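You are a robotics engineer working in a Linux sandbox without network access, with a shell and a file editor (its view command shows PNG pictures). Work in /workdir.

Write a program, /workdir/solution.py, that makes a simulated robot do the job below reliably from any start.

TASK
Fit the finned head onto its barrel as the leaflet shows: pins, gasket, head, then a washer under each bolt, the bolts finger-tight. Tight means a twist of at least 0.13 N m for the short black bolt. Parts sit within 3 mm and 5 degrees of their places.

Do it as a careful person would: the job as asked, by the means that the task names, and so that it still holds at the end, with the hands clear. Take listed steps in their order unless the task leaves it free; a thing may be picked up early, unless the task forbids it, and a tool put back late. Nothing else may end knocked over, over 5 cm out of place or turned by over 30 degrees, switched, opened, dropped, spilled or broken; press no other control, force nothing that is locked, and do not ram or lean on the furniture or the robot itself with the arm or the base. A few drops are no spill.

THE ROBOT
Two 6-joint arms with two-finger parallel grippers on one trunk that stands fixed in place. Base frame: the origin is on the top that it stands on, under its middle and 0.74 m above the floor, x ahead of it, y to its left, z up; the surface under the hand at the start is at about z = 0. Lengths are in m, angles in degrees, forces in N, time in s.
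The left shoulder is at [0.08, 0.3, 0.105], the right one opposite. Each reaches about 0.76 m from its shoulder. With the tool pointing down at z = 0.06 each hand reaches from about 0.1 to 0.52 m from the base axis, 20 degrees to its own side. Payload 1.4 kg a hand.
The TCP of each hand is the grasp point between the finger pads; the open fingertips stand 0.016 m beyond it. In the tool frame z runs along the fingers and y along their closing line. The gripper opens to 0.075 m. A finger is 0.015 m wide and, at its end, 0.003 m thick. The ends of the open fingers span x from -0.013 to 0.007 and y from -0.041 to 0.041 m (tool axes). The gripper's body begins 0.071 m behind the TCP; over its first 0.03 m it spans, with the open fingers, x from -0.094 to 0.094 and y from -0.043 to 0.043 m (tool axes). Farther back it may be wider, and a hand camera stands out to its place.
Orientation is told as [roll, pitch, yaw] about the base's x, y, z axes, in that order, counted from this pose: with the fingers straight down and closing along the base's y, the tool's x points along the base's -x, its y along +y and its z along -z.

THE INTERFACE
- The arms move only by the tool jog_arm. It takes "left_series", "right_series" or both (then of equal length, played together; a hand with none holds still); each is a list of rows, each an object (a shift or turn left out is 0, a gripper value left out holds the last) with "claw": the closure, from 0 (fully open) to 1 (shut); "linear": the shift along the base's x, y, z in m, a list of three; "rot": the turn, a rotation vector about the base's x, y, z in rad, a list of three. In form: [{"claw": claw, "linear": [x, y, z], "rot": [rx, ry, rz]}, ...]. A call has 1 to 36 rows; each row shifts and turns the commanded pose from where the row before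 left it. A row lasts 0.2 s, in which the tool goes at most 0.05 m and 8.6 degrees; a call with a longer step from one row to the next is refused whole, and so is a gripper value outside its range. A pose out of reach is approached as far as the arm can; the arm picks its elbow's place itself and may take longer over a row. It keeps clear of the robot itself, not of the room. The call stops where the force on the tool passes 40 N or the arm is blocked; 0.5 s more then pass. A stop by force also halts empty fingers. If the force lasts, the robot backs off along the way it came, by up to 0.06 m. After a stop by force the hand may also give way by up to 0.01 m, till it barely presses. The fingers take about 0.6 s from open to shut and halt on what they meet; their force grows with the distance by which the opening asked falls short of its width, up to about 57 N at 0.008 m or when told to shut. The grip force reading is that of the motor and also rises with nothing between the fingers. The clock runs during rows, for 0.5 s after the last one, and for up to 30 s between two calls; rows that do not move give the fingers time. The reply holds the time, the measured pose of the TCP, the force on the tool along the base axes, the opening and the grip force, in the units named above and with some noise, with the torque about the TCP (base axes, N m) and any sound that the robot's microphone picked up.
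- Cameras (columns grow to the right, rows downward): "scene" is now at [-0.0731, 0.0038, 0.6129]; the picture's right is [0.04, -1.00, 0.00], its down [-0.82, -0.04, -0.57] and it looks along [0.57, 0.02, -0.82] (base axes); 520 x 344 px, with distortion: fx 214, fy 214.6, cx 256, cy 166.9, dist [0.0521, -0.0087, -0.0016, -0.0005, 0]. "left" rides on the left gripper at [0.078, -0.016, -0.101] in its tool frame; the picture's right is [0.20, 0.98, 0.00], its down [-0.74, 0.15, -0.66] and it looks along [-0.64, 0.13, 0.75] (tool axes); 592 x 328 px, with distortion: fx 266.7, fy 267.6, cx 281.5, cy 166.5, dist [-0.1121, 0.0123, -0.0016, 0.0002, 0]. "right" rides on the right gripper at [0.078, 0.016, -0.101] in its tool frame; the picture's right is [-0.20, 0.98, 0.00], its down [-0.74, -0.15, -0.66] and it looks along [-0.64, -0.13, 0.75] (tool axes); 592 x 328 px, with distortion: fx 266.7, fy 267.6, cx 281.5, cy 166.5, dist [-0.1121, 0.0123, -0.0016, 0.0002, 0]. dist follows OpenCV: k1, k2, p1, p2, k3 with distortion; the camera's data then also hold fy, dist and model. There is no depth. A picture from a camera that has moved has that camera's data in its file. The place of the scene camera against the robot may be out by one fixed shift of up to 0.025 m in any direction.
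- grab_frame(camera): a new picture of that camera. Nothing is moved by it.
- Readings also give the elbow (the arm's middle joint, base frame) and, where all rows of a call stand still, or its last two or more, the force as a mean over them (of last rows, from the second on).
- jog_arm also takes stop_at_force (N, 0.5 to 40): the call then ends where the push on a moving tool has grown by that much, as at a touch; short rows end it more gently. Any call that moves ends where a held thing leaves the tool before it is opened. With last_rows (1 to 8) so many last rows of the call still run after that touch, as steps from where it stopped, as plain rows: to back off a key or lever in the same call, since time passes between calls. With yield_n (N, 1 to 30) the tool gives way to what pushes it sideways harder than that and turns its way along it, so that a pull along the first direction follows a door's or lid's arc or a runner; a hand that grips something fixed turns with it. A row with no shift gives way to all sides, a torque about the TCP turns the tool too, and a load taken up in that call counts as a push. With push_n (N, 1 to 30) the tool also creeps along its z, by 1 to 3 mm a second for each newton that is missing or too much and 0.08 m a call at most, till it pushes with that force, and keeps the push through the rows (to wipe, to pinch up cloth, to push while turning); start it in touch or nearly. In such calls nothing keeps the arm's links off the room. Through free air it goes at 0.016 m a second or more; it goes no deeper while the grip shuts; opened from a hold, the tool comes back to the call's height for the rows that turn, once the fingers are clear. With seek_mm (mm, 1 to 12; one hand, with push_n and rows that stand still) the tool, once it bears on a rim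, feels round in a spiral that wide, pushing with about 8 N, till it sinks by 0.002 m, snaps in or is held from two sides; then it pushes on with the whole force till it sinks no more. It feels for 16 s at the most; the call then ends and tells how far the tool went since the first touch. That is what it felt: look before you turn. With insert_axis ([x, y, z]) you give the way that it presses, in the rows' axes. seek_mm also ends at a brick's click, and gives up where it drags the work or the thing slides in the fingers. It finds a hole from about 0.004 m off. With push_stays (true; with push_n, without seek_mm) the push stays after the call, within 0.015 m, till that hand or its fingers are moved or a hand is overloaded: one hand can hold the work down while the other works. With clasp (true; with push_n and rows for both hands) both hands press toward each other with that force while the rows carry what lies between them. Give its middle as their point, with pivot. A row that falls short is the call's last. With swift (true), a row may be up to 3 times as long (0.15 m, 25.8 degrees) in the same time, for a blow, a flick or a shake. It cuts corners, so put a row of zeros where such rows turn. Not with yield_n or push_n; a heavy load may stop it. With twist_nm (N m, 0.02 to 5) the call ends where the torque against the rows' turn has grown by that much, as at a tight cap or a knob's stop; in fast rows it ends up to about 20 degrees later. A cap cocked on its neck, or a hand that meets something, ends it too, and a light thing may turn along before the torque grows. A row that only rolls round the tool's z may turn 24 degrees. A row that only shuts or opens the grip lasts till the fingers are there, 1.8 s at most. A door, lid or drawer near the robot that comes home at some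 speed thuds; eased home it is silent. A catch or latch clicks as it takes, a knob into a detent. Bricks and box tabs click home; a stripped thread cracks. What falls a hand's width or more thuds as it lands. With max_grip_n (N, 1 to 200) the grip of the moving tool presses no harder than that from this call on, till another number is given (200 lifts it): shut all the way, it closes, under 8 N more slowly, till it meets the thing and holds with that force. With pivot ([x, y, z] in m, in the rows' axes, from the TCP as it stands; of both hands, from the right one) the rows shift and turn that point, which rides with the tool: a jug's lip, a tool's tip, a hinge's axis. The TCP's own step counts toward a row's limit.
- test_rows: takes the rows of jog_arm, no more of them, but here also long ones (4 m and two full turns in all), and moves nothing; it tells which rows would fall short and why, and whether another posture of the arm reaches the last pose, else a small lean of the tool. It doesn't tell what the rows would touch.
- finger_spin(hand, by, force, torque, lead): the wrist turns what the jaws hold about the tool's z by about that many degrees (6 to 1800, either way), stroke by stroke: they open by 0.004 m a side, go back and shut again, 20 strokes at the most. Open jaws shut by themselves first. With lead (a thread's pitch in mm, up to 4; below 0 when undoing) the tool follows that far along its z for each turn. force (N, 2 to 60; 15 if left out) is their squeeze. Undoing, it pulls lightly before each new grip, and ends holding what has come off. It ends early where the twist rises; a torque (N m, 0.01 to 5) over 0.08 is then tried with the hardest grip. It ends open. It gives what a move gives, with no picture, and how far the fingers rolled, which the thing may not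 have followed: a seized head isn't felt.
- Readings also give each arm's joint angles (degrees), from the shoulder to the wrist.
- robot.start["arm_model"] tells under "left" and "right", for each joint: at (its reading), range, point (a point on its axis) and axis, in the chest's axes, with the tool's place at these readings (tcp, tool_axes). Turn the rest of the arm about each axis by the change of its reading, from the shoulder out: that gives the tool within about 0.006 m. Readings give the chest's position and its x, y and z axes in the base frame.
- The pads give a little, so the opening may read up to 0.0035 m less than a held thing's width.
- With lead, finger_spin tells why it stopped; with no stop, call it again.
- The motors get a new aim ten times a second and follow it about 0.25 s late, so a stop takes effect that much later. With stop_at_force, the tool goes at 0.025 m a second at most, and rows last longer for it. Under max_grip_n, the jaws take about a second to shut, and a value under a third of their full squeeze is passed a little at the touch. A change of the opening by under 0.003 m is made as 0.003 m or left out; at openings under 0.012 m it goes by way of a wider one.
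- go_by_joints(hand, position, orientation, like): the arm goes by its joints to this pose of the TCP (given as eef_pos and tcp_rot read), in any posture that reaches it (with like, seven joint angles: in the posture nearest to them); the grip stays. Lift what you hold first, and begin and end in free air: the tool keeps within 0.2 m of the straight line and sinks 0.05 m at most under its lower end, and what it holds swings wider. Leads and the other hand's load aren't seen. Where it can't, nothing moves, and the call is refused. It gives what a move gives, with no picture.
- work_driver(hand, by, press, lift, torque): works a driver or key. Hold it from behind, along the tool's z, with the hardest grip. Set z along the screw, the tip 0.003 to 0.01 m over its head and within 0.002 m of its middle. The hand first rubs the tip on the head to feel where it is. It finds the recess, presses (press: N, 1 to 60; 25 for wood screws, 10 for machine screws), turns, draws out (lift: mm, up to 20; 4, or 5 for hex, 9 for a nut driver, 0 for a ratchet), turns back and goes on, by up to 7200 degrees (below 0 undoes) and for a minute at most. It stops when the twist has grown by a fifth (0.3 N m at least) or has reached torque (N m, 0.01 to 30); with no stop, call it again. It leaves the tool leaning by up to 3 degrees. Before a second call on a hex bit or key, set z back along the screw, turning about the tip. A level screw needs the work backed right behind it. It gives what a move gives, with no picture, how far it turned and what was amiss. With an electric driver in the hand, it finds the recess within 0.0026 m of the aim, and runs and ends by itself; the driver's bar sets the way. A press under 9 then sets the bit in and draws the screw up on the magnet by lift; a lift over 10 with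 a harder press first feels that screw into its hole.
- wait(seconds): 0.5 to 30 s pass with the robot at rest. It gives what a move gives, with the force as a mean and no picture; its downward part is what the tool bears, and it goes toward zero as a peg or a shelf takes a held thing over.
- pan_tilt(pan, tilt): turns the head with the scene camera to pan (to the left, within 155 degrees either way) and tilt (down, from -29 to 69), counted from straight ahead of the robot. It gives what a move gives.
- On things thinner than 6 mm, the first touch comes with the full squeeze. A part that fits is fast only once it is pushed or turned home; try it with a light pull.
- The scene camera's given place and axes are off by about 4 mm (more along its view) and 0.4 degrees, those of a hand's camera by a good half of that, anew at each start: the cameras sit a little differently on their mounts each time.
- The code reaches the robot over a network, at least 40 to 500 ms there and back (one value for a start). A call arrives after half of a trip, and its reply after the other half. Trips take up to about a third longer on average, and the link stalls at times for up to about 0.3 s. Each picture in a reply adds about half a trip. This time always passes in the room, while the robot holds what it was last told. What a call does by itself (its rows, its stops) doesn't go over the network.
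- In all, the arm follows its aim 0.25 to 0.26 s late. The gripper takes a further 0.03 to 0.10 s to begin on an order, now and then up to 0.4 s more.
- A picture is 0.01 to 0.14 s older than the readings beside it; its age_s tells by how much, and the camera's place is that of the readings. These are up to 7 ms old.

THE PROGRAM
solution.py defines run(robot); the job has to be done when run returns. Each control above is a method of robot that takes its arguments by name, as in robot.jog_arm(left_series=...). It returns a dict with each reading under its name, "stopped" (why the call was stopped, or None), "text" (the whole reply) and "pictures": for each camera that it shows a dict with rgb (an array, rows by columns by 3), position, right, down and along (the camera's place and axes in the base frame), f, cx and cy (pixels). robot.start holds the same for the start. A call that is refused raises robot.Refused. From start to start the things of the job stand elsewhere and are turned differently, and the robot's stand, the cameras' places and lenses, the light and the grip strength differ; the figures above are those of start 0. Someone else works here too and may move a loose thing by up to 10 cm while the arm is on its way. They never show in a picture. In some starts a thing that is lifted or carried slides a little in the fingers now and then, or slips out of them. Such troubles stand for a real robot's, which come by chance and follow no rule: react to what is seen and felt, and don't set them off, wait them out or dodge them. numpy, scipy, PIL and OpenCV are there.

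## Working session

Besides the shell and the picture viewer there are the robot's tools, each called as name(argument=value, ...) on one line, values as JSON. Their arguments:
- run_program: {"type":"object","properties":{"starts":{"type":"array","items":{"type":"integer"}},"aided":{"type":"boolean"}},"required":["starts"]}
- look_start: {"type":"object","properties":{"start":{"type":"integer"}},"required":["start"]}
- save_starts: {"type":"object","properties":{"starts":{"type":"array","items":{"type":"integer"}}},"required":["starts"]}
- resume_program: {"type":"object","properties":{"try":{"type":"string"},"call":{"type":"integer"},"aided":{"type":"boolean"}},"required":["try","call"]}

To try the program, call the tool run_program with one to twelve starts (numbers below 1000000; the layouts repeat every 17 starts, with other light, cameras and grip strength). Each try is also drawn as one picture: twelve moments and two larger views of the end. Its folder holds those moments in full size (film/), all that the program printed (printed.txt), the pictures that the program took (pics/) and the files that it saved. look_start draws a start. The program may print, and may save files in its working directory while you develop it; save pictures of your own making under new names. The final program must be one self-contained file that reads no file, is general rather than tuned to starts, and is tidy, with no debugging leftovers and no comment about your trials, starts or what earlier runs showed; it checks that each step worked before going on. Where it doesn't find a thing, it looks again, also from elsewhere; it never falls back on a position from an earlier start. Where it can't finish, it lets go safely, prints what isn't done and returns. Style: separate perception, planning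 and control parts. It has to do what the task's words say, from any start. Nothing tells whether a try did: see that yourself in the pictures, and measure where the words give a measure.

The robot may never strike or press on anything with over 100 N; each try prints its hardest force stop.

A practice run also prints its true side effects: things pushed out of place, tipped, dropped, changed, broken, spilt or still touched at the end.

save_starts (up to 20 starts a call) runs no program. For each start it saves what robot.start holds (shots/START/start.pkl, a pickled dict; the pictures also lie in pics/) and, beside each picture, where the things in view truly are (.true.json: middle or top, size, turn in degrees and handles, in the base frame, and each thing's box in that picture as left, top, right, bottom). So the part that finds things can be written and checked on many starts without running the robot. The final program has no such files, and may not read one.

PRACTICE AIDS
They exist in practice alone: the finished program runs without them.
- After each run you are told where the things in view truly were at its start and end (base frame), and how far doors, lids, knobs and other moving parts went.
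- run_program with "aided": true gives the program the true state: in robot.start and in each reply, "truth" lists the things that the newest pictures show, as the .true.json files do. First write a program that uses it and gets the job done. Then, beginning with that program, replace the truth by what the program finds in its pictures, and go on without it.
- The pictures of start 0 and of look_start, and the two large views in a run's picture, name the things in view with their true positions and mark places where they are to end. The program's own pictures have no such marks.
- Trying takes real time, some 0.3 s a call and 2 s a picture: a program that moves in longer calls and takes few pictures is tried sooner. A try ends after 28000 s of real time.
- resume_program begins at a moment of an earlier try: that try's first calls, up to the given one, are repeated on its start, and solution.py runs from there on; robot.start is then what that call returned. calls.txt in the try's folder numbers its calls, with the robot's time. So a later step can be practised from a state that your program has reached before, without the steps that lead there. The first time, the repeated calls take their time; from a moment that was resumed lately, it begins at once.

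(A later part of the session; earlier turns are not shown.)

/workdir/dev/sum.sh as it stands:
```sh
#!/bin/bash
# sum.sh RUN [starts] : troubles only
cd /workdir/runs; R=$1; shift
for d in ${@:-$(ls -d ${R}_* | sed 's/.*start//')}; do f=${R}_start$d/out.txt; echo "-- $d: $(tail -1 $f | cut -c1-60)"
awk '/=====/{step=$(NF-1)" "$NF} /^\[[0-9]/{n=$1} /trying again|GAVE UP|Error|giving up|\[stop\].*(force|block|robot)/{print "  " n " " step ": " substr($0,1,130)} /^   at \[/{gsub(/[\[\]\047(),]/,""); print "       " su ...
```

run_program(starts=[105,112,114,115,116,117,118,119,120,121,123,124], aided=true)

```text
start 105: the program ran to its end; ended at 1811 s after 793 calls; force stops 0; side effects: none; picture: runs/050_start105/film.png
truly, at the start (base frame, m): finned cylinder barrel middle [0.218, 0.115, 0.045], turned 164.0 degrees; locating pin middle [0.334, 0.435, 0.02], turned -13.0 degrees; locating pin middle [0.349, 0.483, 0.012], turned 41.0 degrees; copper head gasket middle [0.255, 0.375, 0.023], turned -83.0 degrees; finned cylinder head middle [0.216, -0.082, 0.036], turned -2.0 degrees; thick washer middle [0.213, -0.197, 0.018], turned -90.0 degrees; thick washer middle [0.213, -0.247, 0.018], turned -90.0 degrees; thick washer middle [0.273, -0.197, 0.018], turned -90.0 degrees; thick washer middle [0.273, -0.247, 0.018], turned -90.0 degrees; short black bolt middle [0.363, -0.039, 0.016], turned 115.0 degrees; short black bolt middle [0.306, -0.189, 0.02], turned 65.0 degrees; short black bolt middle [0.303, -0.096, 0.016], turned 50.0 degrees; short black bolt middle [0.343, -0.261, 0.016], turned 153.0 degrees; gasket board middle [0.258, 0.34, 0.011], turned -83.0 degrees; bolt board middle [0.268, -0.141, 0.019], turned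 -90.0 degrees; leaflet middle [0.511, 0.01, 0.133], turned -88.0 degrees
truly, at the end (base frame, m): finned cylinder barrel middle [0.218, 0.115, 0.045], turned 164.0 degrees; copper head gasket middle [0.22, 0.126, 0.091], turned 165.0 degrees; finned cylinder head middle [0.218, 0.115, 0.12], turned 165.0 degrees; thick washer middle [0.245, 0.072, 0.126], turned -37.0 degrees; thick washer middle [0.19, 0.157, 0.126], turned 46.0 degrees; thick washer middle [0.172, 0.092, 0.126], turned -15.0 degrees; thick washer middle [0.264, 0.138, 0.126], turned 30.0 degrees; short black bolt middle [0.19, 0.158, 0.111], turned -129.0 degrees; short black bolt middle [0.264, 0.137, 0.111], turned 45.0 degrees; short black bolt middle [0.245, 0.072, 0.111], turned 22.0 degrees; short black bolt middle [0.172, 0.092, 0.111], turned 57.0 degrees; gasket board middle [0.258, 0.34, 0.011], turned -83.0 degrees; white wiping cloth middle [0.204, -0.573, 0.018], its own corners [[0.245, -0.657, 0.001], [0.168, -0.62, 0.001], [0.157, -0.573, 0.001], [0.24, -0.443, 0.001]], 30% lying open; bolt board middle [0.268, -0.141, 0.019], turned -90.0 degrees

start 112: the program ran to its end; ended at 1736 s after 694 calls; force stops 0; side effects: none; picture: runs/050_start112/film.png
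truly, at the start (base frame, m): finned cylinder barrel middle [0.308, 0.069, 0.045], turned -90.0 degrees; locating pin middle [0.269, 0.257, 0.02], turned 30.0 degrees; locating pin middle [0.253, 0.279, 0.02], turned -128.0 degrees; copper head gasket middle [0.317, 0.382, 0.023], turned -80.0 degrees; finned cylinder head middle [0.231, -0.118, 0.036], turned -66.0 degrees; thick washer middle [0.263, -0.244, 0.018], turned -88.0 degrees; thick washer middle [0.264, -0.294, 0.018], turned -88.0 degrees; thick washer middle [0.322, -0.242, 0.018], turned -88.0 degrees; thick washer middle [0.324, -0.292, 0.018], turned -88.0 degrees; short black bolt middle [0.387, -0.32, 0.013], turned -144.0 degrees; short black bolt middle [0.39, -0.159, 0.037], turned -88.0 degrees; short black bolt middle [0.33, -0.141, 0.016], turned 160.0 degrees; short black bolt middle [0.28, -0.347, 0.008], turned -68.0 degrees; gasket board middle [0.322, 0.348, 0.011], turned -80.0 degrees; bolt board middle [0.316, -0.187, 0.019], turned -88.0 degrees; leaflet middle [0.542, -0.002, 0.133], turned -89.0 degrees
truly, at the end (base frame, m): finned cylinder barrel middle [0.308, 0.069, 0.045], turned -90.0 degrees; copper head gasket middle [0.297, 0.07, 0.091], turned -90.0 degrees; finned cylinder head middle [0.308, 0.07, 0.12], turned -91.0 degrees; thick washer middle [0.274, 0.03, 0.126], turned -30.0 degrees; thick washer middle [0.274, 0.107, 0.126], turned 12.0 degrees; thick washer middle [0.342, 0.107, 0.126], turned 0.0 degrees; thick washer middle [0.342, 0.031, 0.126], turned -39.0 degrees; short black bolt middle [0.274, 0.107, 0.111], turned -165.0 degrees; short black bolt middle [0.342, 0.031, 0.111], turned 114.0 degrees; short black bolt middle [0.274, 0.031, 0.111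], turned 1.0 degrees; short black bolt middle [0.342, 0.107, 0.111], turned 1.0 degrees; gasket board middle [0.322, 0.348, 0.011], turned -80.0 degrees; white wiping cloth middle [0.254, -0.623, 0.018], its own corners [[0.295, -0.707, 0.001], [0.218, -0.67, 0.001], [0.207, -0.623, 0.001], [0.29, -0.493, 0.001]], 30% lying open; bolt board middle [0.316, -0.187, 0.019], turned -88.0 degrees; orange wiping cloth middle [0.015, -0.596, 0.015], its own corners [[-0.029, -0.717, 0.01], [0.009, -0.639, 0.001], [0.08, -0.493, 0.001], [0.11, -0.615, 0.001]], 32% lying open

start 114: the program ran to its end; ended at 1381 s after 649 calls; force stops 0; side effects: none; picture: runs/050_start114/film.png
truly, at the start (base frame, m): finned cylinder barrel middle [0.358, 0.036, 0.045], turned -83.0 degrees; locating pin middle [0.272, 0.261, 0.02], turned 72.0 degrees; locating pin middle [0.449, 0.263, 0.02], turned -91.0 degrees; copper head gasket middle [0.367, 0.292, 0.023], turned -88.0 degrees; finned cylinder head middle [0.301, -0.145, 0.036], turned -100.0 degrees; thick washer middle [0.313, -0.297, 0.018], turned -90.0 degrees; thick washer middle [0.313, -0.347, 0.018], turned -90.0 degrees; thick washer middle [0.373, -0.297, 0.018], turned -90.0 degrees; thick washer middle [0.373, -0.347, 0.018], turned -90.0 degrees; short black bolt middle [0.41, -0.2, 0.016], turned -56.0 degrees; short black bolt middle [0.447, -0.458, 0.008], turned 153.0 degrees; short black bolt middle [0.323, -0.243, 0.016], turned 154.0 degrees; short black bolt middle [0.35, -0.385, 0.012], turned -97.0 degrees; gasket board middle [0.367, 0.257, 0.011], turned -88.0 degrees; bolt board middle [0.368, -0.241, 0.019], turned -90.0 degrees; leaflet middle [0.597, 0.001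, 0.133], turned -91.0 degrees
truly, at the end (base frame, m): finned cylinder barrel middle [0.358, 0.036, 0.045], turned -83.0 degrees; copper head gasket middle [0.347, 0.035, 0.091], turned -82.0 degrees; finned cylinder head middle [0.359, 0.036, 0.12], turned -82.0 degrees; thick washer middle [0.32, 0.069, 0.126], turned -32.0 degrees; thick washer middle [0.387, 0.077, 0.126], turned -29.0 degrees; thick washer middle [0.33, -0.006, 0.126], turned -39.0 degrees; thick washer middle [0.396, 0.003, 0.126], turned -39.0 degrees; short black bolt middle [0.33, -0.006, 0.111], turned 27.0 degrees; short black bolt middle [0.397, 0.003, 0.111], turned 142.0 degrees; short black bolt middle [0.32, 0.069, 0.111], turned 16.0 degrees; short black bolt middle [0.387, 0.078, 0.111], turned 129.0 degrees; gasket board middle [0.367, 0.257, 0.011], turned -88.0 degrees; bolt board middle [0.368, -0.241, 0.019], turned -90.0 degrees; white wiping cloth middle [0.304, -0.673, 0.018], its own corners [[0.345, -0.757, 0.001], [0.268, -0.72, 0.001], [0.257, -0.673, 0.001], [0.34, -0.543, 0.001]], 30% lying open; orange wiping cloth middle [0.065, -0.646, 0.015], its own corners [[0.021, -0.767, 0.01], [0.059, -0.689, 0.001], [0.13, -0.543, 0.001], [0.16, -0.665, 0.001]], 32% lying open

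start 115: the program ran to its end; ended at 1552 s after 705 calls; force stops 0; side effects: none; picture: runs/050_start115/film.png
truly, at the start (base frame, m): finned cylinder barrel middle [0.318, 0.015, 0.045], turned 3.0 degrees; locating pin middle [0.445, 0.209, 0.02], turned 65.0 degrees; copper head gasket middle [0.365, 0.309, 0.023], turned -82.0 degrees; finned cylinder head middle [0.274, -0.164, 0.036], turned -133.0 degrees; thick washer middle [0.313, -0.297, 0.018], turned -90.0 degrees; thick washer middle [0.313, -0.347, 0.018], turned -90.0 degrees; thick washer middle [0.373, -0.297, 0.018], turned -90.0 degrees; thick washer middle [0.373, -0.347, 0.018], turned -90.0 degrees; short black bolt middle [0.422, -0.131, 0.016], turned -86.0 degrees; short black bolt middle [0.391, -0.217, 0.016], turned 145.0 degrees; short black bolt middle [0.466, -0.132, 0.014], turned 7.0 degrees; short black bolt middle [0.423, -0.33, 0.016], turned 43.0 degrees; gasket board middle [0.369, 0.275, 0.011], turned -82.0 degrees; bolt board middle [0.368, -0.241, 0.019], turned -90.0 degrees; leaflet middle [0.617, 0.036, 0.133], turned -90.0 degrees; white wiping cloth middle [0.304, -0.673, 0.018], its own corners [[0.345, -0.757, 0.001], [0.268, -0.72, 0.001], [0.257, -0.673, 0.001], [0.34, -0.543, 0.001]], 30% lying open
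truly, at the end (base frame, m): finned cylinder barrel middle [0.318, 0.015, 0.045], turned 3.0 degrees; copper head gasket middle [0.319, 0.004, 0.091], turned 3.0 degrees; finned cylinder head middle [0.318, 0.015, 0.12], turned 3.0 degrees; thick washer middle [0.355, 0.05, 0.126], turned -39.0 degrees; thick washer middle [0.282, -0.021, 0.126], turned -39.0 degrees; thick washer middle [0.278, 0.047, 0.126], turned -25.0 degrees; short black bolt middle [0.282, -0.021, 0.111], turned 57.0 degrees; short black bolt middle [0.278, 0.047, 0.111], turned 10.0 degrees; short black bolt middle [0.358, -0.017, 0.111], turned 15.0 degrees; short black bolt middle [0.354, 0.051, 0.111], turned 13.0 degrees; gasket board middle [0.369, 0.275, 0.011], turned -82.0 degrees; bolt board middle [0.368, -0.241, 0.019], turned -90.0 degrees; white wiping cloth middle [0.304, -0.673, 0.018], its own corners [[0.345, -0.757, 0.001], [0.268, -0.72, 0.001], [0.257, -0.673, 0.001], [0.337, -0.541, 0.001]], 30% lying open; orange wiping cloth middle [0.065, -0.646, 0.015], its own corners [[0.021, -0.767, 0.01], [0.059, -0.689, 0.001], [0.13, -0.543, 0.001], [0.16, -0.665, 0.001]], 32% lying open

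start 116: the program ran to its end; ended at 1653 s after 646 calls; force stops 0; side effects: none; picture: runs/050_start116/film.png
truly, at the start (base frame, m): finned cylinder barrel middle [0.406, 0.087, 0.045], turned -91.0 degrees; locating pin middle [0.337, 0.283, 0.02], turned -155.0 degrees; copper head gasket middle [0.348, 0.37, 0.023], turned -78.0 degrees; finned cylinder head middle [0.35, -0.154, 0.036], turned 164.0 degrees; thick washer middle [0.313, -0.247, 0.018], turned -90.0 degrees; thick washer middle [0.313, -0.297, 0.018], turned -90.0 degrees; thick washer middle [0.373, -0.247, 0.018], turned -90.0 degrees; thick washer middle [0.373, -0.297, 0.018], turned -90.0 degrees; short black bolt middle [0.443, -0.116, 0.037], turned -90.0 degrees; short black bolt middle [0.452, -0.079, 0.016], turned 144.0 degrees; short black bolt middle [0.443, -0.216, 0.037], turned -90.0 degrees; short black bolt middle [0.457, -0.326, 0.013], turned -47.0 degrees; gasket board middle [0.354, 0.335, 0.011], turned -78.0 degrees; bolt board middle [0.368, -0.191, 0.019], turned -90.0 degrees; leaflet middle [0.624, 0.081, 0.133], turned -90.0 degrees; white wiping cloth middle [0.304, -0.623, 0.018], its own corners [[0.345, -0.707, 0.001], [0.268, -0.67, 0.001], [0.257, -0.623, 0.001], [0.34, -0.493, 0.001]], 30% lying open
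truly, at the end (base frame, m): finned cylinder barrel middle [0.406, 0.087, 0.045], turned -91.0 degrees; copper head gasket middle [0.395, 0.086, 0.091], turned -91.0 degrees; finned cylinder head middle [0.405, 0.086, 0.12], turned -91.0 degrees; thick washer middle [0.372, 0.125, 0.126], turned 2.0 degrees; thick washer middle [0.44, 0.123, 0.126], turned -3.0 degrees; thick washer middle [0.445, 0.046, 0.126], turned -57.0 degrees; thick washer middle [0.415, 0.299, 0.019], turned 50.0 degrees; short black bolt middle [0.443, -0.116, 0.037], turned -90.0 degrees; short black bolt middle [0.453, -0.078, 0.016], turned 95.0 degrees; short black bolt middle [0.443, -0.216, 0.037], turned -90.0 degrees; short black bolt middle [0.457, -0.326, 0.013], turned -54.0 degrees; gasket board middle [0.354, 0.335, 0.011], turned -78.0 degrees; white wiping cloth middle [0.304, -0.623, 0.018], its own corners [[0.345, -0.707, 0.001], [0.268, -0.67, 0.001], [0.257, -0.623, 0.001], [0.34, -0.493, 0.001]], 30% lying open; bolt board middle [0.368, -0.191, 0.019], turned -90.0 degrees; orange wiping cloth middle [0.065, -0.596, 0.015], its own corners [[0.021, -0.717, 0.01], [0.059, -0.639, 0.001], [0.13, -0.493, 0.001], [0.16, -0.615, 0.001]], 32% lying open

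start 117: the program ran to its end; ended at 1537 s after 664 calls; force stops 0; side effects: none; picture: runs/050_start117/film.png
truly, at the start (base frame, m): finned cylinder barrel middle [0.333, -0.034, 0.045], turned -74.0 degrees; copper head gasket middle [0.305, 0.237, 0.023], turned -87.0 degrees; finned cylinder head middle [0.231, -0.237, 0.036], turned -54.0 degrees; thick washer middle [0.263, -0.347, 0.018], turned -90.0 degrees; thick washer middle [0.263, -0.397, 0.018], turned -90.0 degrees; thick washer middle [0.323, -0.347, 0.018], turned -90.0 degrees; thick washer middle [0.323, -0.397, 0.018], turned -90.0 degrees; short black bolt middle [0.393, -0.216, 0.037], turned -90.0 degrees; short black bolt middle [0.347, -0.213, 0.016], turned -99.0 degrees; short black bolt middle [0.341, -0.294, 0.016], turned -176.0 degrees; short black bolt middle [0.328, -0.249, 0.016], turned 104.0 degrees; bolt board middle [0.318, -0.291, 0.019], turned -90.0 degrees; gasket board middle [0.306, 0.202, 0.011], turned -87.0 degrees; leaflet middle [0.568, -0.066, 0.133], turned -92.0 degrees
truly, at the end (base frame, m): finned cylinder barrel middle [0.333, -0.034, 0.045], turned -74.0 degrees; copper head gasket middle [0.323, -0.037, 0.091], turned -74.0 degrees; finned cylinder head middle [0.333, -0.033, 0.12], turned -75.0 degrees; thick washer middle [0.356, 0.011, 0.126], turned -25.0 degrees; thick washer middle [0.31, -0.08, 0.126], turned -37.0 degrees; short black bolt middle [0.376, -0.061, 0.111], turned 93.0 degrees; short black bolt middle [0.356, 0.012, 0.111], turned 22.0 degrees; short black bolt middle [0.29, -0.006, 0.111], turned -13.0 degrees; short black bolt middle [0.311, -0.08, 0.111], turned -97.0 degrees; bolt board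 middle [0.318, -0.291, 0.019], turned -90.0 degrees; gasket board middle [0.306, 0.202, 0.011], turned -87.0 degrees; white wiping cloth middle [0.254, -0.723, 0.018], its own corners [[0.295, -0.807, 0.001], [0.218, -0.77, 0.001], [0.207, -0.723, 0.001], [0.29, -0.593, 0.001]], 30% lying open

start 118: the program ran to its end; ended at 1550 s after 668 calls; force stops 0; side effects: none; picture: runs/050_start118/film.png
truly, at the start (base frame, m): finned cylinder barrel middle [0.325, 0.096, 0.045], turned 88.0 degrees; locating pin middle [0.373, 0.444, 0.012], turned -118.0 degrees; locating pin middle [0.3, 0.25, 0.02], turned 89.0 degrees; copper head gasket middle [0.369, 0.339, 0.023], turned -90.0 degrees; finned cylinder head middle [0.293, -0.094, 0.036], turned -38.0 degrees; thick washer middle [0.311, -0.239, 0.018], turned -93.0 degrees; thick washer middle [0.308, -0.289, 0.018], turned -93.0 degrees; thick washer middle [0.371, -0.242, 0.018], turned -93.0 degrees; thick washer middle [0.368, -0.292, 0.018], turned -93.0 degrees; short black bolt middle [0.447, -0.115, 0.037], turned -93.0 degrees; short black bolt middle [0.345, -0.344, 0.008], turned -104.0 degrees; short black bolt middle [0.442, -0.215, 0.037], turned -93.0 degrees; short black bolt middle [0.427, -0.307, 0.016], turned -34.0 degrees; gasket board middle [0.368, 0.304, 0.011], turned -90.0 degrees; bolt board middle [0.369, -0.186, 0.019], turned -93.0 degrees; leaflet middle [0.613, 0.057, 0.133], turned -92.0 degrees
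truly, at the end (base frame, m): finned cylinder barrel middle [0.325, 0.096, 0.045], turned 88.0 degrees; copper head gasket middle [0.335, 0.095, 0.091], turned 88.0 degrees; finned cylinder head middle [0.325, 0.095, 0.12], turned 88.0 degrees; thick washer middle [0.36, 0.132, 0.126], turned -56.0 degrees; thick washer middle [0.357, 0.056, 0.126], turned -45.0 degrees; thick washer middle [0.293, 0.135, 0.126], turned -46.0 degrees; short black bolt middle [0.292, 0.135, 0.111], turned 122.0 degrees; short black bolt middle [0.357, 0.057, 0.111], turned 49.0 degrees; short black bolt middle [0.289, 0.059, 0.111], turned 122.0 degrees; short black bolt middle [0.36, 0.132, 0.111], turned 22.0 degrees; gasket board middle [0.368, 0.304, 0.011], turned -90.0 degrees; white wiping cloth middle [0.304, -0.623, 0.018], its own corners [[0.345, -0.707, 0.001], [0.268, -0.67, 0.001], [0.257, -0.623, 0.001], [0.34, -0.493, 0.001]], 30% lying open; bolt board middle [0.369, -0.186, 0.019], turned -93.0 degrees; orange wiping cloth middle [0.065, -0.596, 0.015], its own corners [[0.021, -0.717, 0.01], [0.059, -0.639, 0.001], [0.13, -0.493, 0.001], [0.16, -0.615, 0.001]], 32% lying open

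start 119: the program ran to its end; ended at 1748 s after 714 calls; force stops 0; side effects: none; picture: runs/050_start119/film.png
truly, at the start (base frame, m): finned cylinder barrel middle [0.321, 0.064, 0.045], turned -163.0 degrees; locating pin middle [0.311, 0.442, 0.012], turned -25.0 degrees; locating pin middle [0.44, 0.215, 0.02], turned 163.0 degrees; copper head gasket middle [0.379, 0.336, 0.023], turned -89.0 degrees; finned cylinder head middle [0.279, -0.151, 0.036], turned 166.0 degrees; thick washer middle [0.313, -0.247, 0.018], turned -90.0 degrees; thick washer middle [0.313, -0.297, 0.018], turned -90.0 degrees; thick washer middle [0.373, -0.247, 0.018], turned -90.0 degrees; thick washer middle [0.373, -0.297, 0.018], turned -90.0 degrees; short black bolt middle [0.443, -0.116, 0.037], turned -90.0 degrees; short black bolt middle [0.443, -0.166, 0.037], turned -90.0 degrees; short black bolt middle [0.425, -0.31, 0.016], turned 56.0 degrees; short black bolt middle [0.54, -0.212, 0.008], turned 44.0 degrees; gasket board middle [0.378, 0.301, 0.011], turned -89.0 degrees; bolt board middle [0.368, -0.191, 0.019], turned -90.0 degrees; leaflet middle [0.609, 0.106, 0.133], turned -89.0 degrees
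truly, at the end (base frame, m): finned cylinder barrel middle [0.321, 0.064, 0.045], turned -163.0 degrees; copper head gasket middle [0.318, 0.075, 0.091], turned -163.0 degrees; finned cylinder head middle [0.321, 0.064, 0.12], turned -163.0 degrees; thick washer middle [0.367, 0.042, 0.126], turned -53.0 degrees; thick washer middle [0.347, 0.108, 0.126], turned -73.0 degrees; thick washer middle [0.294, 0.02, 0.126], turned -43.0 degrees; thick washer middle [0.275, 0.086, 0.126], turned -35.0 degrees; short black bolt middle [0.294, 0.021, 0.111], turned 85.0 degrees; short black bolt middle [0.367, 0.043, 0.111], turned 97.0 degrees; short black bolt middle [0.275, 0.086, 0.111], turned 68.0 degrees; short black bolt middle [0.347, 0.108, 0.111], turned -89.0 degrees; gasket board middle [0.378, 0.301, 0.011], turned -89.0 degrees; white wiping cloth middle [0.304, -0.623, 0.018], its own corners [[0.345, -0.707, 0.001], [0.268, -0.67, 0.001], [0.257, -0.623, 0.001], [0.34, -0.493, 0.001]], 30% lying open; bolt board middle [0.368, -0.191, 0.019], turned -90.0 degrees; orange wiping cloth middle [0.065, -0.596, 0.015], its own corners [[0.021, -0.717, 0.01], [0.059, -0.639, 0.001], [0.13, -0.493, 0.001], [0.16, -0.615, 0.001]], 32% lying open

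start 120: the program ran to its end; ended at 1340 s after 615 calls; force stops 0; side effects: none; picture: runs/050_start120/film.png
truly, at the start (base frame, m): finned cylinder barrel middle [0.326, -0.023, 0.045], turned 143.0 degrees; locating pin middle [0.404, 0.158, 0.02], turned -146.0 degrees; locating pin middle [0.451, 0.25, 0.02], turned 133.0 degrees; copper head gasket middle [0.36, 0.249, 0.023], turned -92.0 degrees; finned cylinder head middle [0.354, -0.233, 0.036], turned -90.0 degrees; thick washer middle [0.318, -0.344, 0.018], turned -90.0 degrees; thick washer middle [0.318, -0.394, 0.018], turned -90.0 degrees; thick washer middle [0.378, -0.344, 0.018], turned -90.0 degrees; thick washer middle [0.378, -0.394, 0.018], turned -90.0 degrees; short black bolt middle [0.449, -0.213, 0.037], turned -90.0 degrees; short black bolt middle [0.43, -0.455, 0.008], turned 112.0 degrees; short black bolt middle [0.448, -0.313, 0.037], turned -90.0 degrees; short black bolt middle [0.448, -0.363, 0.037], turned -90.0 degrees; bolt board middle [0.373, -0.288, 0.019], turned -90.0 degrees; gasket board middle [0.358, 0.215, 0.011], turned -92.0 degrees; leaflet middle [0.607, -0.017, 0.133], turned -92.0 degrees
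truly, at the end (base frame, m): finned cylinder barrel middle [0.326, -0.023, 0.045], turned 143.0 degrees; copper head gasket middle [0.332, -0.014, 0.091], turned 143.0 degrees; finned cylinder head middle [0.326, -0.023, 0.12], turned 142.0 degrees; thick washer middle [0.275, -0.027, 0.126], turned -31.0 degrees; thick washer middle [0.335, -0.073, 0.126], turned -31.0 degrees; thick washer middle [0.377, -0.019, 0.126], turned -33.0 degrees; thick washer middle [0.317, 0.027, 0.126], turned -15.0 degrees; short black bolt middle [0.335, -0.073, 0.111], turned 104.0 degrees; short black bolt middle [0.316, 0.027, 0.111], turned 115.0 degrees; short black bolt middle [0.377, -0.019, 0.111], turned 105.0 degrees; short black bolt middle [0.275, -0.027, 0.111], turned 116.0 degrees; bolt board middle [0.373, -0.288, 0.019], turned -90.0 degrees; gasket board middle [0.358, 0.214, 0.011], turned -92.0 degrees; white wiping cloth middle [0.304, -0.723, 0.018], its own corners [[0.345, -0.807, 0.001], [0.268, -0.77, 0.001], [0.257, -0.723, 0.001], [0.34, -0.593, 0.001]], 30% lying open

start 121: the program ran to its end; ended at 1772 s after 725 calls; force stops 0; side effects: none; picture: runs/050_start121/film.png
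truly, at the start (base frame, m): finned cylinder barrel middle [0.347, 0.069, 0.045], turned -68.0 degrees; locating pin middle [0.412, 0.352, 0.02], turned -3.0 degrees; locating pin middle [0.342, 0.435, 0.012], turned -156.0 degrees; copper head gasket middle [0.319, 0.339, 0.023], turned -90.0 degrees; finned cylinder head middle [0.258, -0.133, 0.036], turned 36.0 degrees; thick washer middle [0.263, -0.247, 0.018], turned -90.0 degrees; thick washer middle [0.263, -0.297, 0.018], turned -90.0 degrees; thick washer middle [0.323, -0.247, 0.018], turned -90.0 degrees; thick washer middle [0.323, -0.297, 0.018], turned -90.0 degrees; short black bolt middle [0.363, -0.205, 0.016], turned 120.0 degrees; short black bolt middle [0.355, -0.115, 0.016], turned -179.0 degrees; short black bolt middle [0.392, -0.354, 0.008], turned -113.0 degrees; short black bolt middle [0.37, -0.269, 0.016], turned 36.0 degrees; gasket board middle [0.318, 0.304, 0.011], turned -90.0 degrees; bolt board middle [0.318, -0.191, 0.019], turned -90.0 degrees; leaflet middle [0.58, -0.022, 0.133], turned -90.0 degrees
truly, at the end (base frame, m): finned cylinder barrel middle [0.347, 0.069, 0.045], turned -68.0 degrees; copper head gasket middle [0.337, 0.065, 0.091], turned -69.0 degrees; finned cylinder head middle [0.347, 0.069, 0.12], turned -69.0 degrees; thick washer middle [0.329, 0.021, 0.126], turned -51.0 degrees; thick washer middle [0.301, 0.092, 0.126], turned -73.0 degrees; thick washer middle [0.365, 0.117, 0.126], turned -59.0 degrees; thick washer middle [0.392, 0.046, 0.126], turned -50.0 degrees; short black bolt middle [0.393, 0.046, 0.111], turned 14.0 degrees; short black bolt middle [0.301, 0.092, 0.111], turned 4.0 degrees; short black bolt middle [0.365, 0.117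, 0.111], turned -64.0 degrees; short black bolt middle [0.329, 0.021, 0.111], turned -37.0 degrees; gasket board middle [0.318, 0.304, 0.011], turned -90.0 degrees; white wiping cloth middle [0.254, -0.623, 0.018], its own corners [[0.295, -0.707, 0.001], [0.218, -0.67, 0.001], [0.207, -0.623, 0.001], [0.29, -0.493, 0.001]], 30% lying open; bolt board middle [0.318, -0.191, 0.019], turned -90.0 degrees; orange wiping cloth middle [0.015, -0.596, 0.015], its own corners [[-0.029, -0.717, 0.01], [0.009, -0.639, 0.001], [0.08, -0.493, 0.001], [0.11, -0.615, 0.001]], 32% lying open

start 123: the program ran to its end; ended at 1886 s after 806 calls; force stops 0; side effects: none; picture: runs/050_start123/film.png
truly, at the start (base frame, m): finned cylinder barrel middle [0.34, 0.033, 0.045], turned -178.0 degrees; locating pin middle [0.385, 0.194, 0.013], turned -76.0 degrees; locating pin middle [0.391, 0.311, 0.02], turned -80.0 degrees; copper head gasket middle [0.296, 0.286, 0.023], turned -76.0 degrees; finned cylinder head middle [0.264, -0.157, 0.036], turned 32.0 degrees; thick washer middle [0.26, -0.277, 0.018], turned -91.0 degrees; thick washer middle [0.259, -0.327, 0.018], turned -91.0 degrees; thick washer middle [0.32, -0.278, 0.018], turned -91.0 degrees; thick washer middle [0.319, -0.328, 0.018], turned -91.0 degrees; short black bolt middle [0.392, -0.148, 0.037], turned -91.0 degrees; short black bolt middle [0.365, -0.323, 0.016], turned 105.0 degrees; short black bolt middle [0.286, -0.388, 0.008], turned -32.0 degrees; short black bolt middle [0.363, -0.241, 0.016], turned 80.0 degrees; bolt board middle [0.316, -0.222, 0.019], turned -91.0 degrees; gasket board middle [0.304, 0.252, 0.011], turned -76.0 degrees; leaflet middle [0.569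, -0.024, 0.133], turned -94.0 degrees
truly, at the end (base frame, m): finned cylinder barrel middle [0.34, 0.033, 0.045], turned -178.0 degrees; copper head gasket middle [0.339, 0.044, 0.091], turned -178.0 degrees; finned cylinder head middle [0.339, 0.033, 0.12], turned -178.0 degrees; thick washer middle [0.378, 0.0, 0.126], turned -88.0 degrees; thick washer middle [0.301, 0.066, 0.126], turned -71.0 degrees; thick washer middle [0.376, 0.068, 0.126], turned -56.0 degrees; thick washer middle [0.303, -0.003, 0.126], turned -41.0 degrees; short black bolt middle [0.303, -0.003, 0.111], turned 86.0 degrees; short black bolt middle [0.377, 0.068, 0.111], turned 16.0 degrees; short black bolt middle [0.379, 0.0, 0.111], turned 6.0 degrees; short black bolt middle [0.301, 0.065, 0.111], turned 51.0 degrees; gasket board middle [0.304, 0.252, 0.011], turned -76.0 degrees; bolt board middle [0.316, -0.222, 0.019], turned -91.0 degrees; white wiping cloth middle [0.254, -0.673, 0.018], its own corners [[0.295, -0.757, 0.001], [0.218, -0.72, 0.001], [0.207, -0.673, 0.001], [0.29, -0.543, 0.001]], 30% lying open

start 124: the program ran to its end; ended at 1579 s after 748 calls; force stops 0; side effects: none; picture: runs/050_start124/film.png
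truly, at the start (base frame, m): finned cylinder barrel middle [0.316, 0.07, 0.045], turned -106.0 degrees; locating pin middle [0.292, 0.267, 0.02], turned -162.0 degrees; locating pin middle [0.434, 0.343, 0.02], turned 176.0 degrees; copper head gasket middle [0.331, 0.375, 0.023], turned -82.0 degrees; finned cylinder head middle [0.313, -0.145, 0.036], turned -94.0 degrees; thick washer middle [0.313, -0.247, 0.018], turned -90.0 degrees; thick washer middle [0.313, -0.297, 0.018], turned -90.0 degrees; thick washer middle [0.373, -0.247, 0.018], turned -90.0 degrees; thick washer middle [0.373, -0.297, 0.018], turned -90.0 degrees; short black bolt middle [0.413, -0.096, 0.016], turned 60.0 degrees; short black bolt middle [0.443, -0.166, 0.037], turned -90.0 degrees; short black bolt middle [0.443, -0.216, 0.037], turned -90.0 degrees; short black bolt middle [0.428, -0.326, 0.013], turned -49.0 degrees; gasket board middle [0.335, 0.34, 0.011], turned -82.0 degrees; bolt board middle [0.368, -0.191, 0.019], turned -90.0 degrees; leaflet middle [0.629, 0.031, 0.133], turned -90.0 degrees
truly, at the end (base frame, m): finned cylinder barrel middle [0.316, 0.07, 0.045], turned -106.0 degrees; copper head gasket middle [0.306, 0.073, 0.091], turned -106.0 degrees; finned cylinder head middle [0.317, 0.07, 0.12], turned -106.0 degrees; thick washer middle [0.273, 0.043, 0.126], turned -46.0 degrees; thick washer middle [0.294, 0.116, 0.126], turned -35.0 degrees; thick washer middle [0.339, 0.024, 0.126], turned -52.0 degrees; thick washer middle [0.359, 0.097, 0.126], turned -24.0 degrees; short black bolt middle [0.273, 0.042, 0.111], turned 15.0 degrees; short black bolt middle [0.359, 0.097, 0.111], turned 118.0 degrees; short black bolt middle [0.339, 0.024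, 0.111], turned 99.0 degrees; short black bolt middle [0.294, 0.115, 0.111], turned -57.0 degrees; gasket board middle [0.335, 0.341, 0.011], turned -82.0 degrees; white wiping cloth middle [0.304, -0.623, 0.018], its own corners [[0.345, -0.707, 0.001], [0.268, -0.67, 0.001], [0.257, -0.623, 0.001], [0.34, -0.493, 0.001]], 30% lying open; bolt board middle [0.368, -0.191, 0.019], turned -90.0 degrees; orange wiping cloth middle [0.065, -0.596, 0.015], its own corners [[0.021, -0.717, 0.01], [0.059, -0.639, 0.001], [0.13, -0.493, 0.001], [0.16, -0.615, 0.001]], 32% lying open
```

```bash
cd /workdir/dev; N=14 ./sum.sh 050 | cut -c1-200
```

```text
-- 105: [793 1811s c180] end; real 2629 s
  [122 gasket 0:  the arm INJECTED: the held thing left the tool
  [284 washer 3:  the arm stopped in row 7 (right hand): the held thing left the tool
  [464 bolt 3:  the arm stopped in row 5 (right hand): the held thing left the tool
  [510 bolt 3:  the arm stopped in row 7 (right hand): the held thing left the tool
  [711 spin 3:  the arm stopped in row 1 (left hand): the held thing left the tool
-- 112: [694 1735s c136] end; real 2503 s
  [122 gasket 0:  the arm INJECTED: the held thing left the tool
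  [386 bolt 2:  the arm stopped in row 8 (right hand): the held thing left the tool
-- 114: [649 1381s c104] end; real 2150 s
  [293 bolt 1:  a bolt isn't where it was
-- 115: [705 1552s c123] end; real 2293 s
-- 116: [646 1653s c138] end; real 2256 s
  [339 washer 2:  the washer isn't on its seat
  [347 washer 2:  the fingers didn't close on the washer as planned
  [364 washer 2:  the fingers didn't close on the washer as planned
  [446 washer 3:  the fingers didn't close on the washer as planned
  [645 washer 3: [645 1648s c138] GAVE UP a washer is nowhere to be found
-- 117: [664 1537s c140] end; real 2461 s
  [349 bolt 2:  the hand doesn't get to the bolt
  [402 bolt 3:  the hand doesn't get to the bolt
  [421 bolt 3:  the hand doesn't get to the bolt
-- 118: [668 1550s c105] end; real 2313 s
  [128 gasket 0:  the arm stopped in row 10 (left hand): the held thing left the tool
-- 119: [714 1748s c105] end; real 2434 s
  [91 pin 1:  the barrel isn't where it was
-- 120: [615 1340s c83] end; real 1991 s
-- 121: [725 1772s c145] end; real 2746 s
  [145 head 0:  the arm stopped in row 6 (right hand): the held thing left the tool
  [438 bolt 3:  the hand doesn't get to the bolt
  [450 bolt 3:  the hand doesn't get to the bolt
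-- 123: [806 1886s c128] end; real 2827 s
  [152 head 0:  the arm stopped in row 8 (right hand): the held thing left the tool
  [203 head 0:  the barrel isn't where it was
  [466 bolt 2:  a washer has been pushed aside
-- 124: [748 1579s c115] end; real 2458 s
  [315 bolt 1:  a washer has been pushed aside
  [468 bolt 3:  a washer has been pushed aside
```

```bash
cd /workdir/dev; sed -n '/===== 6 washer/,$p' ../runs/050_start116/out.txt | grep -v "^   at \[" | cut -c1-175 | head -120
```

```text
[261 598s c61] ===== 6 washer 2
[261 598s c65] PLAN washer right cost 1.8  at [ 373.65 -294.83   17.79] tilt 32 -> 32
[263 605s c65]    confirm 0.95 [ 0.07 -0.29 -0.03] {vs true [-1.7 -0.5 -0.2] tilt 0}
[265 608s c65]    confirm 1.13 [ 0.06 -0.06  0.02] {vs true [-1.6 -0.5 -0.2] tilt 0}
[269 617s c65]    at grip [ 0.03 -0.07  0.78  0.41  0.13  0.89] F [ 0.1  0.5 -0.4]
[270 619s c65]    gripped 0.0221
[274 634s c65]    register 1 248 score 0.74 [-0.33 -0.86 -3.52 -0.37 -0.33 -0.32]
[274 634s c65]    measure washer score 0.84 shown 0.67 [0.22 0.02 0.55 0.24 0.1  0.  ] {vs true [ 0.  -1.1  0.6] tilt 2}
[286 654s c65]    measure washer score 0.90 shown 0.67 [ 0.19  0.09  0.56  0.18  0.01 -0.  ] {vs true [-1.3 -1.2  0.7] tilt 2}
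[286 654s c65]    miss [-0.5   1.3   0.77 -1.11  0.45 -1.74] {vs true [-1.3 -1.2  0.7] tilt 2}
[297 672s c65]    measure washer score 0.80 shown 0.67 [ 0.46  0.1   0.63  0.18 -1.58 -0.  ] {vs true [-1.1 -1.4  0.8] tilt 1}
[297 672s c65]    miss [ 5.38  6.55  2.65 -1.05  0.49 -4.4 ] {vs true [-1.1 -1.4  0.8] tilt 1}
[297 672s c65]    big step [ 0.    4.46 -8.38  5.06  0.24  0.  ] [ 5.38  6.55  2.65 -1.05  0.49 -4.4 ]
[308 691s c65]    measure washer score 0.86 shown 0.67 [ 0.43  0.04  0.53  0.23 -0.68 -0.  ] {vs true [-1.2 -1.6  0.4] tilt 2}
[308 691s c65]    miss [ 3.5   3.8   1.06  1.12 -1.62 -1.02] {vs true [-1.2 -1.6  0.4] tilt 2}
[309 694s c66]    big step [ 0.   -3.84  0.    9.49  0.39  0.  ] [-20.77 -32.62  15.37  -4.3    2.37  -2.03]
[310 697s c66]    big step [ 0.   -2.18  0.    6.93  0.   -1.11] [-15.04 -23.94   4.79  -4.54   2.45  -0.39]
[311 700s c66]    big step [ 0.   -2.09  0.    6.83  0.   -0.79] [-15.05 -23.43   4.14  -4.46   2.49  -0.32]
[312 702s c66]    big step [ 0.   -1.56  0.    5.8   0.   -0.67] [-12.85 -19.98   1.6   -3.81   2.09  -0.29]
[313 705s c66]    big step [ 0.   -1.53  0.    5.72  0.   -0.41] [-12.84 -19.58   1.5   -3.69   2.17  -0.21]
[314 707s c66]    big step [ 0.   -1.6   0.    5.86  0.   -0.18] [-13.3  -19.88   1.78  -3.85   2.34  -0.14]
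[315 710s c66]    big step [ 0.   -1.59  0.    5.76  0.   -0.28] [-13.02 -19.63   2.    -3.8    2.27  -0.15]
[316 712s c66]    big step [ 0.   -1.57  0.    5.66  0.   -0.06] [-12.96 -19.19   1.98  -3.71   2.28  -0.12]
[317 715s c66]    big step [ 0.  -1.5  0.   5.3  0.  -0.2] [-12.07 -18.1    2.29  -3.45   2.06  -0.14]
[319 718s c66]    register 1 237 score 0.62 [-1.92 -1.82  0.54  0.09 -0.32  0.68]
[319 718s c66]    measure washer score 0.82 shown 0.67 [ 0.37  0.05  0.52  0.24 -0.68 -0.  ] {vs true [-0.1  0.2  0.9] tilt 5}
[319 718s c66]    miss [-14.88 -20.08   2.63  -3.4    1.82   0.57] {vs true [-0.1  0.2  0.9] tilt 5}
[319 718s c66]    big step [ 0.   -1.74  0.    6.07 -0.64 -1.15] [-14.88 -20.08   2.63  -3.4    1.82   0.57]
[320 721s c66]    big step [ 0.   -2.13  0.    7.19  0.   -0.42] [-16.04 -24.32   3.3   -4.7    2.6   -0.04]
[321 724s c66]    big step [ 0.   -2.06  0.    7.19  0.   -0.53] [-15.92 -24.36   2.67  -4.75   2.64  -0.06]
[322 726s c66]    big step [ 0.   -1.83  0.    6.48  0.   -0.5 ] [-14.42 -22.08   2.3   -4.28   2.34  -0.07]
[323 729s c66]    big step [ 0.   -1.72  0.    6.08  0.   -0.3 ] [-13.7  -20.69   2.19  -4.     2.23  -0.09]
[324 731s c66]    big step [ 0.   -1.68  0.    5.92  0.    0.  ] [-13.59 -19.97   2.27  -3.85   2.24  -0.06]
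[325 734s c66]    big step [ 0.   -1.77  0.    6.22 -0.09  0.  ] [-14.41 -20.79   2.3   -4.08   2.46  -0.03]
[326 736s c66]    big step [ 0.   -1.73  0.    6.05 -0.09  0.  ] [-14.05 -20.27   2.31  -3.98   2.39  -0.03]
[327 739s c66]    big step [ 0.   -1.7   0.    5.9  -0.09  0.  ] [-13.7  -19.77   2.46  -3.87   2.31  -0.03]
[328 742s c66]    big step [ 0.   -1.67  0.    5.88 -0.09  0.  ] [-13.66 -19.73   2.26  -3.87   2.31  -0.03]
[330 744s c66]    measure washer score 0.82 shown 0.67 [ 0.33  0.02  0.52  0.26 -0.7   0.  ] {vs true [0.5 0.2 0.4] tilt 5}
[330 744s c66]    miss [-12.45 -18.07   2.07  -3.4    1.99   0.25] {vs true [0.5 0.2 0.4] tilt 5}
[334 751s c66]    inspect washer score 0.46 shown 0.46 [-2.18 -1.43  0.01 -0.03  0.02  0.  ] {vs true [-69.5   1.1   0. ] tilt 0}
[334 751s c66]    brass [np.float64(0.0)]
[337 765s c67]    view merit 3.00 sight [ 0.04 -0.12 -0.1 ]
[339 771s c68]    view merit 4.80 sight [ 0.14 -0.01 -0.1 ]
[339 771s c68]    inspect washer score 0.34 shown 1.00 [-3.1  -0.83 -0.03  0.11  0.11 -0.  ] {vs true [-70.4   1.7  -0. ] tilt 0}
[339 771s c68]    brass [np.float64(0.0), np.float64(0.0)]
[339 771s c69]    candidate washer 0.72 [438.87 131.01 130.02]  {vs true [-3.8  5.8  4. ] tilt 0}
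[339 771s c69]    candidate washer 0.65 [434.14  55.87 129.99]  {vs true [-8.1  4.7  4. ] tilt 0}
trying again, because the washer isn't on its seat
[339 771s c70] PLAN washer left cost 1.8  at [438.87 131.01 130.02] tilt 23 -> 24
[341 776s c70]    confirm 0.61 [ 0.15 -2.    0.02] {vs true [-3.7  3.9  4. ] tilt 0}
[343 780s c70]    confirm 0.92 [ 0.24 -0.74 -0.12] {vs true [-3.4  3.1  3.9] tilt 0}
[346 786s c70]    at grip [ 0.36  0.39  0.36 -0.49  0.29 -0.37] F [0.2 0.4 1. ]
[347 789s c70]    gripped 0.0
trying again, because the fingers didn't close on the washer as planned
[352 802s c72]    view merit 2.99 sight [ 0.04 -0.12 -0.1 ]
[354 808s c73]    view merit 4.77 sight [ 0.14 -0.01 -0.1 ]
[354 808s c73]    inspect washer score 0.39 shown 1.00 [ 2.45 -4.09 -0.02 -0.04 -0.04  0.  ] {vs true [-64.9  -1.5  -0. ] tilt 0}
[354 808s c73]    brass [np.float64(0.0), np.float64(0.0)]
[354 808s c73]    candidate washer 0.60 [438.89 131.   130.  ]  {vs true [-3.8  5.8  4. ] tilt 0}
[354 808s c73]    candidate washer 0.63 [433.89  55.84 130.01]  {vs true [-8.3  4.6  4. ] tilt 0}
[354 808s c74] PLAN washer left cost 2.0  at [433.89  55.84 130.01] tilt 23 -> 24
[356 813s c76] PLAN washer left cost 2.1  at [439.2   53.55 129.94] tilt 23 -> 24
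[358 817s c76]    confirm 0.92 [-0.17 -0.24 -0.06] {vs true [-3.2  2.1  3.9] tilt 0}
[360 820s c76]    register 1 177 score 0.64 [-0.14  0.55  0.67  0.01 -0.03  0.14]
[360 820s c76]    confirm 0.77 [-0.78  0.34 -0.16] {vs true [-4.   2.5  3.7] tilt 0}
[363 827s c76]    at grip [ 0.21  0.04  0.24 -0.34  0.62 -0.68] F [ 0.3 -1.  -0.4]
[364 830s c76]    gripped 0.0008
trying again, because the fingers didn't close on the washer as planned
[369 843s c77]    view merit 3.00 sight [ 0.04 -0.11 -0.1 ]
[371 852s c79]    view merit 4.79 sight [ 0.05  0.14 -0.14]
[371 852s c79]    inspect washer score 0.39 shown 1.00 [-2.43 -4.62  0.02  0.07  0.01 -0.  ] {vs true [-69.7  -2.    0. ] tilt 0}
[371 852s c79]    brass [np.float64(0.0), np.float64(0.0)]
[411 978s c87]    candidate washer 0.69 [407.32 295.09   9.92]  {vs true [ 0.9 -0.2 -6.1] tilt 142}
[411 978s c90] PLAN washer right cost 2.8  at [ 313.78 -244.68   17.9 ] tilt 32 -> 32
[413 985s c90]    confirm 0.94 [-0.17  0.14 -0.02] {vs true [-1.8  0.1 -0.1] tilt 0}
[415 988s c90]    confirm 1.12 [-0.    0.01 -0.02] {vs true [-1.8  0.1 -0.1] tilt 0}
[418 995s c90]    at grip [ 0.27  0.17  0.45  0.49 -0.19  0.69] F [ 1.7 -0.1  0.1]
[419 998s c90]    gripped 0.0217
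[423 1012s c90]    measure washer score 0.83 shown 0.65 [ 0.08 -0.    0.29  0.2   1.    0.  ] {vs true [0.9 1.  0.7] tilt 2}
[430 1024s c91]    measure washer score 0.88 shown 0.67 [ 0.05  0.1   0.26  0.23  0.96 -0.  ] {vs true [0.3 0.5 0.9] tilt 1}
[430 1024s c91]    miss [ 0.95 -0.36  0.62 -0.61 -0.05 -2.24] {vs true [0.3 0.5 0.9] tilt 1}
[432 1026s c91]    measure washer score 0.88 shown 0.65 [ 0.04  0.09  0.28  0.23  1.03 -0.  ] {vs true [-0.4  0.5  0.9] tilt 1}
[432 1026s c91]    miss [ 0.59 -0.3   0.57 -0.45  0.34 -3.14] {vs true [-0.4  0.5  0.9] tilt 1}
[436 1033s c91]    inspect washer score 0.89 shown 1.00 [-0.4   0.24  0.   -0.07  0.    0.  ] {vs true [0.3 0.8 0. ] tilt 0}
[436 1033s c91]    brass [np.float64(0.98)]
[437 1036s c91] CHECKPOINT s7 call 437
[437 1036s c91] ===== 7 washer 3
[437 1036s c92] PLAN washer left cost 3.4  at [407.32 295.09   9.92] tilt 16 -> 16
[440 1048s c93]    confirm 0.33 [-0.35 -0.56 -0.  ] {vs true [ 0.5 -0.8 -6.1] tilt 142}
[442 1051s c93]    confirm 0.47 [-0.27 -0.15 -0.01] {vs true [ 0.3 -1.  -6.1] tilt 142}
[445 1058s c93]    at grip [ 0.75  0.27  0.34 -0.4   0.36 -0.9 ] F [ 0.  -0.1 -0.4]
[446 1061s c93]    gripped 0.0034
trying again, because the fingers didn't close on the washer as planned
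[539 1339s c113]    register 3 68 score 0.85 [-5.23  0.5  -1.06  0.    0.1   0.14]
[637 1624s c135]    register 3 36 score 0.60 [ 0.8  -0.11  0.09  0.12 -0.2  -0.41]
[645 1648s c138]    register 3 116 score 0.96 [ 1.95 -1.14  2.36  0.19 -0.43 -0.06]
[645 1648s c138] GAVE UP a washer is nowhere to be found
[646 1653s c138] end; real 2256 s
```

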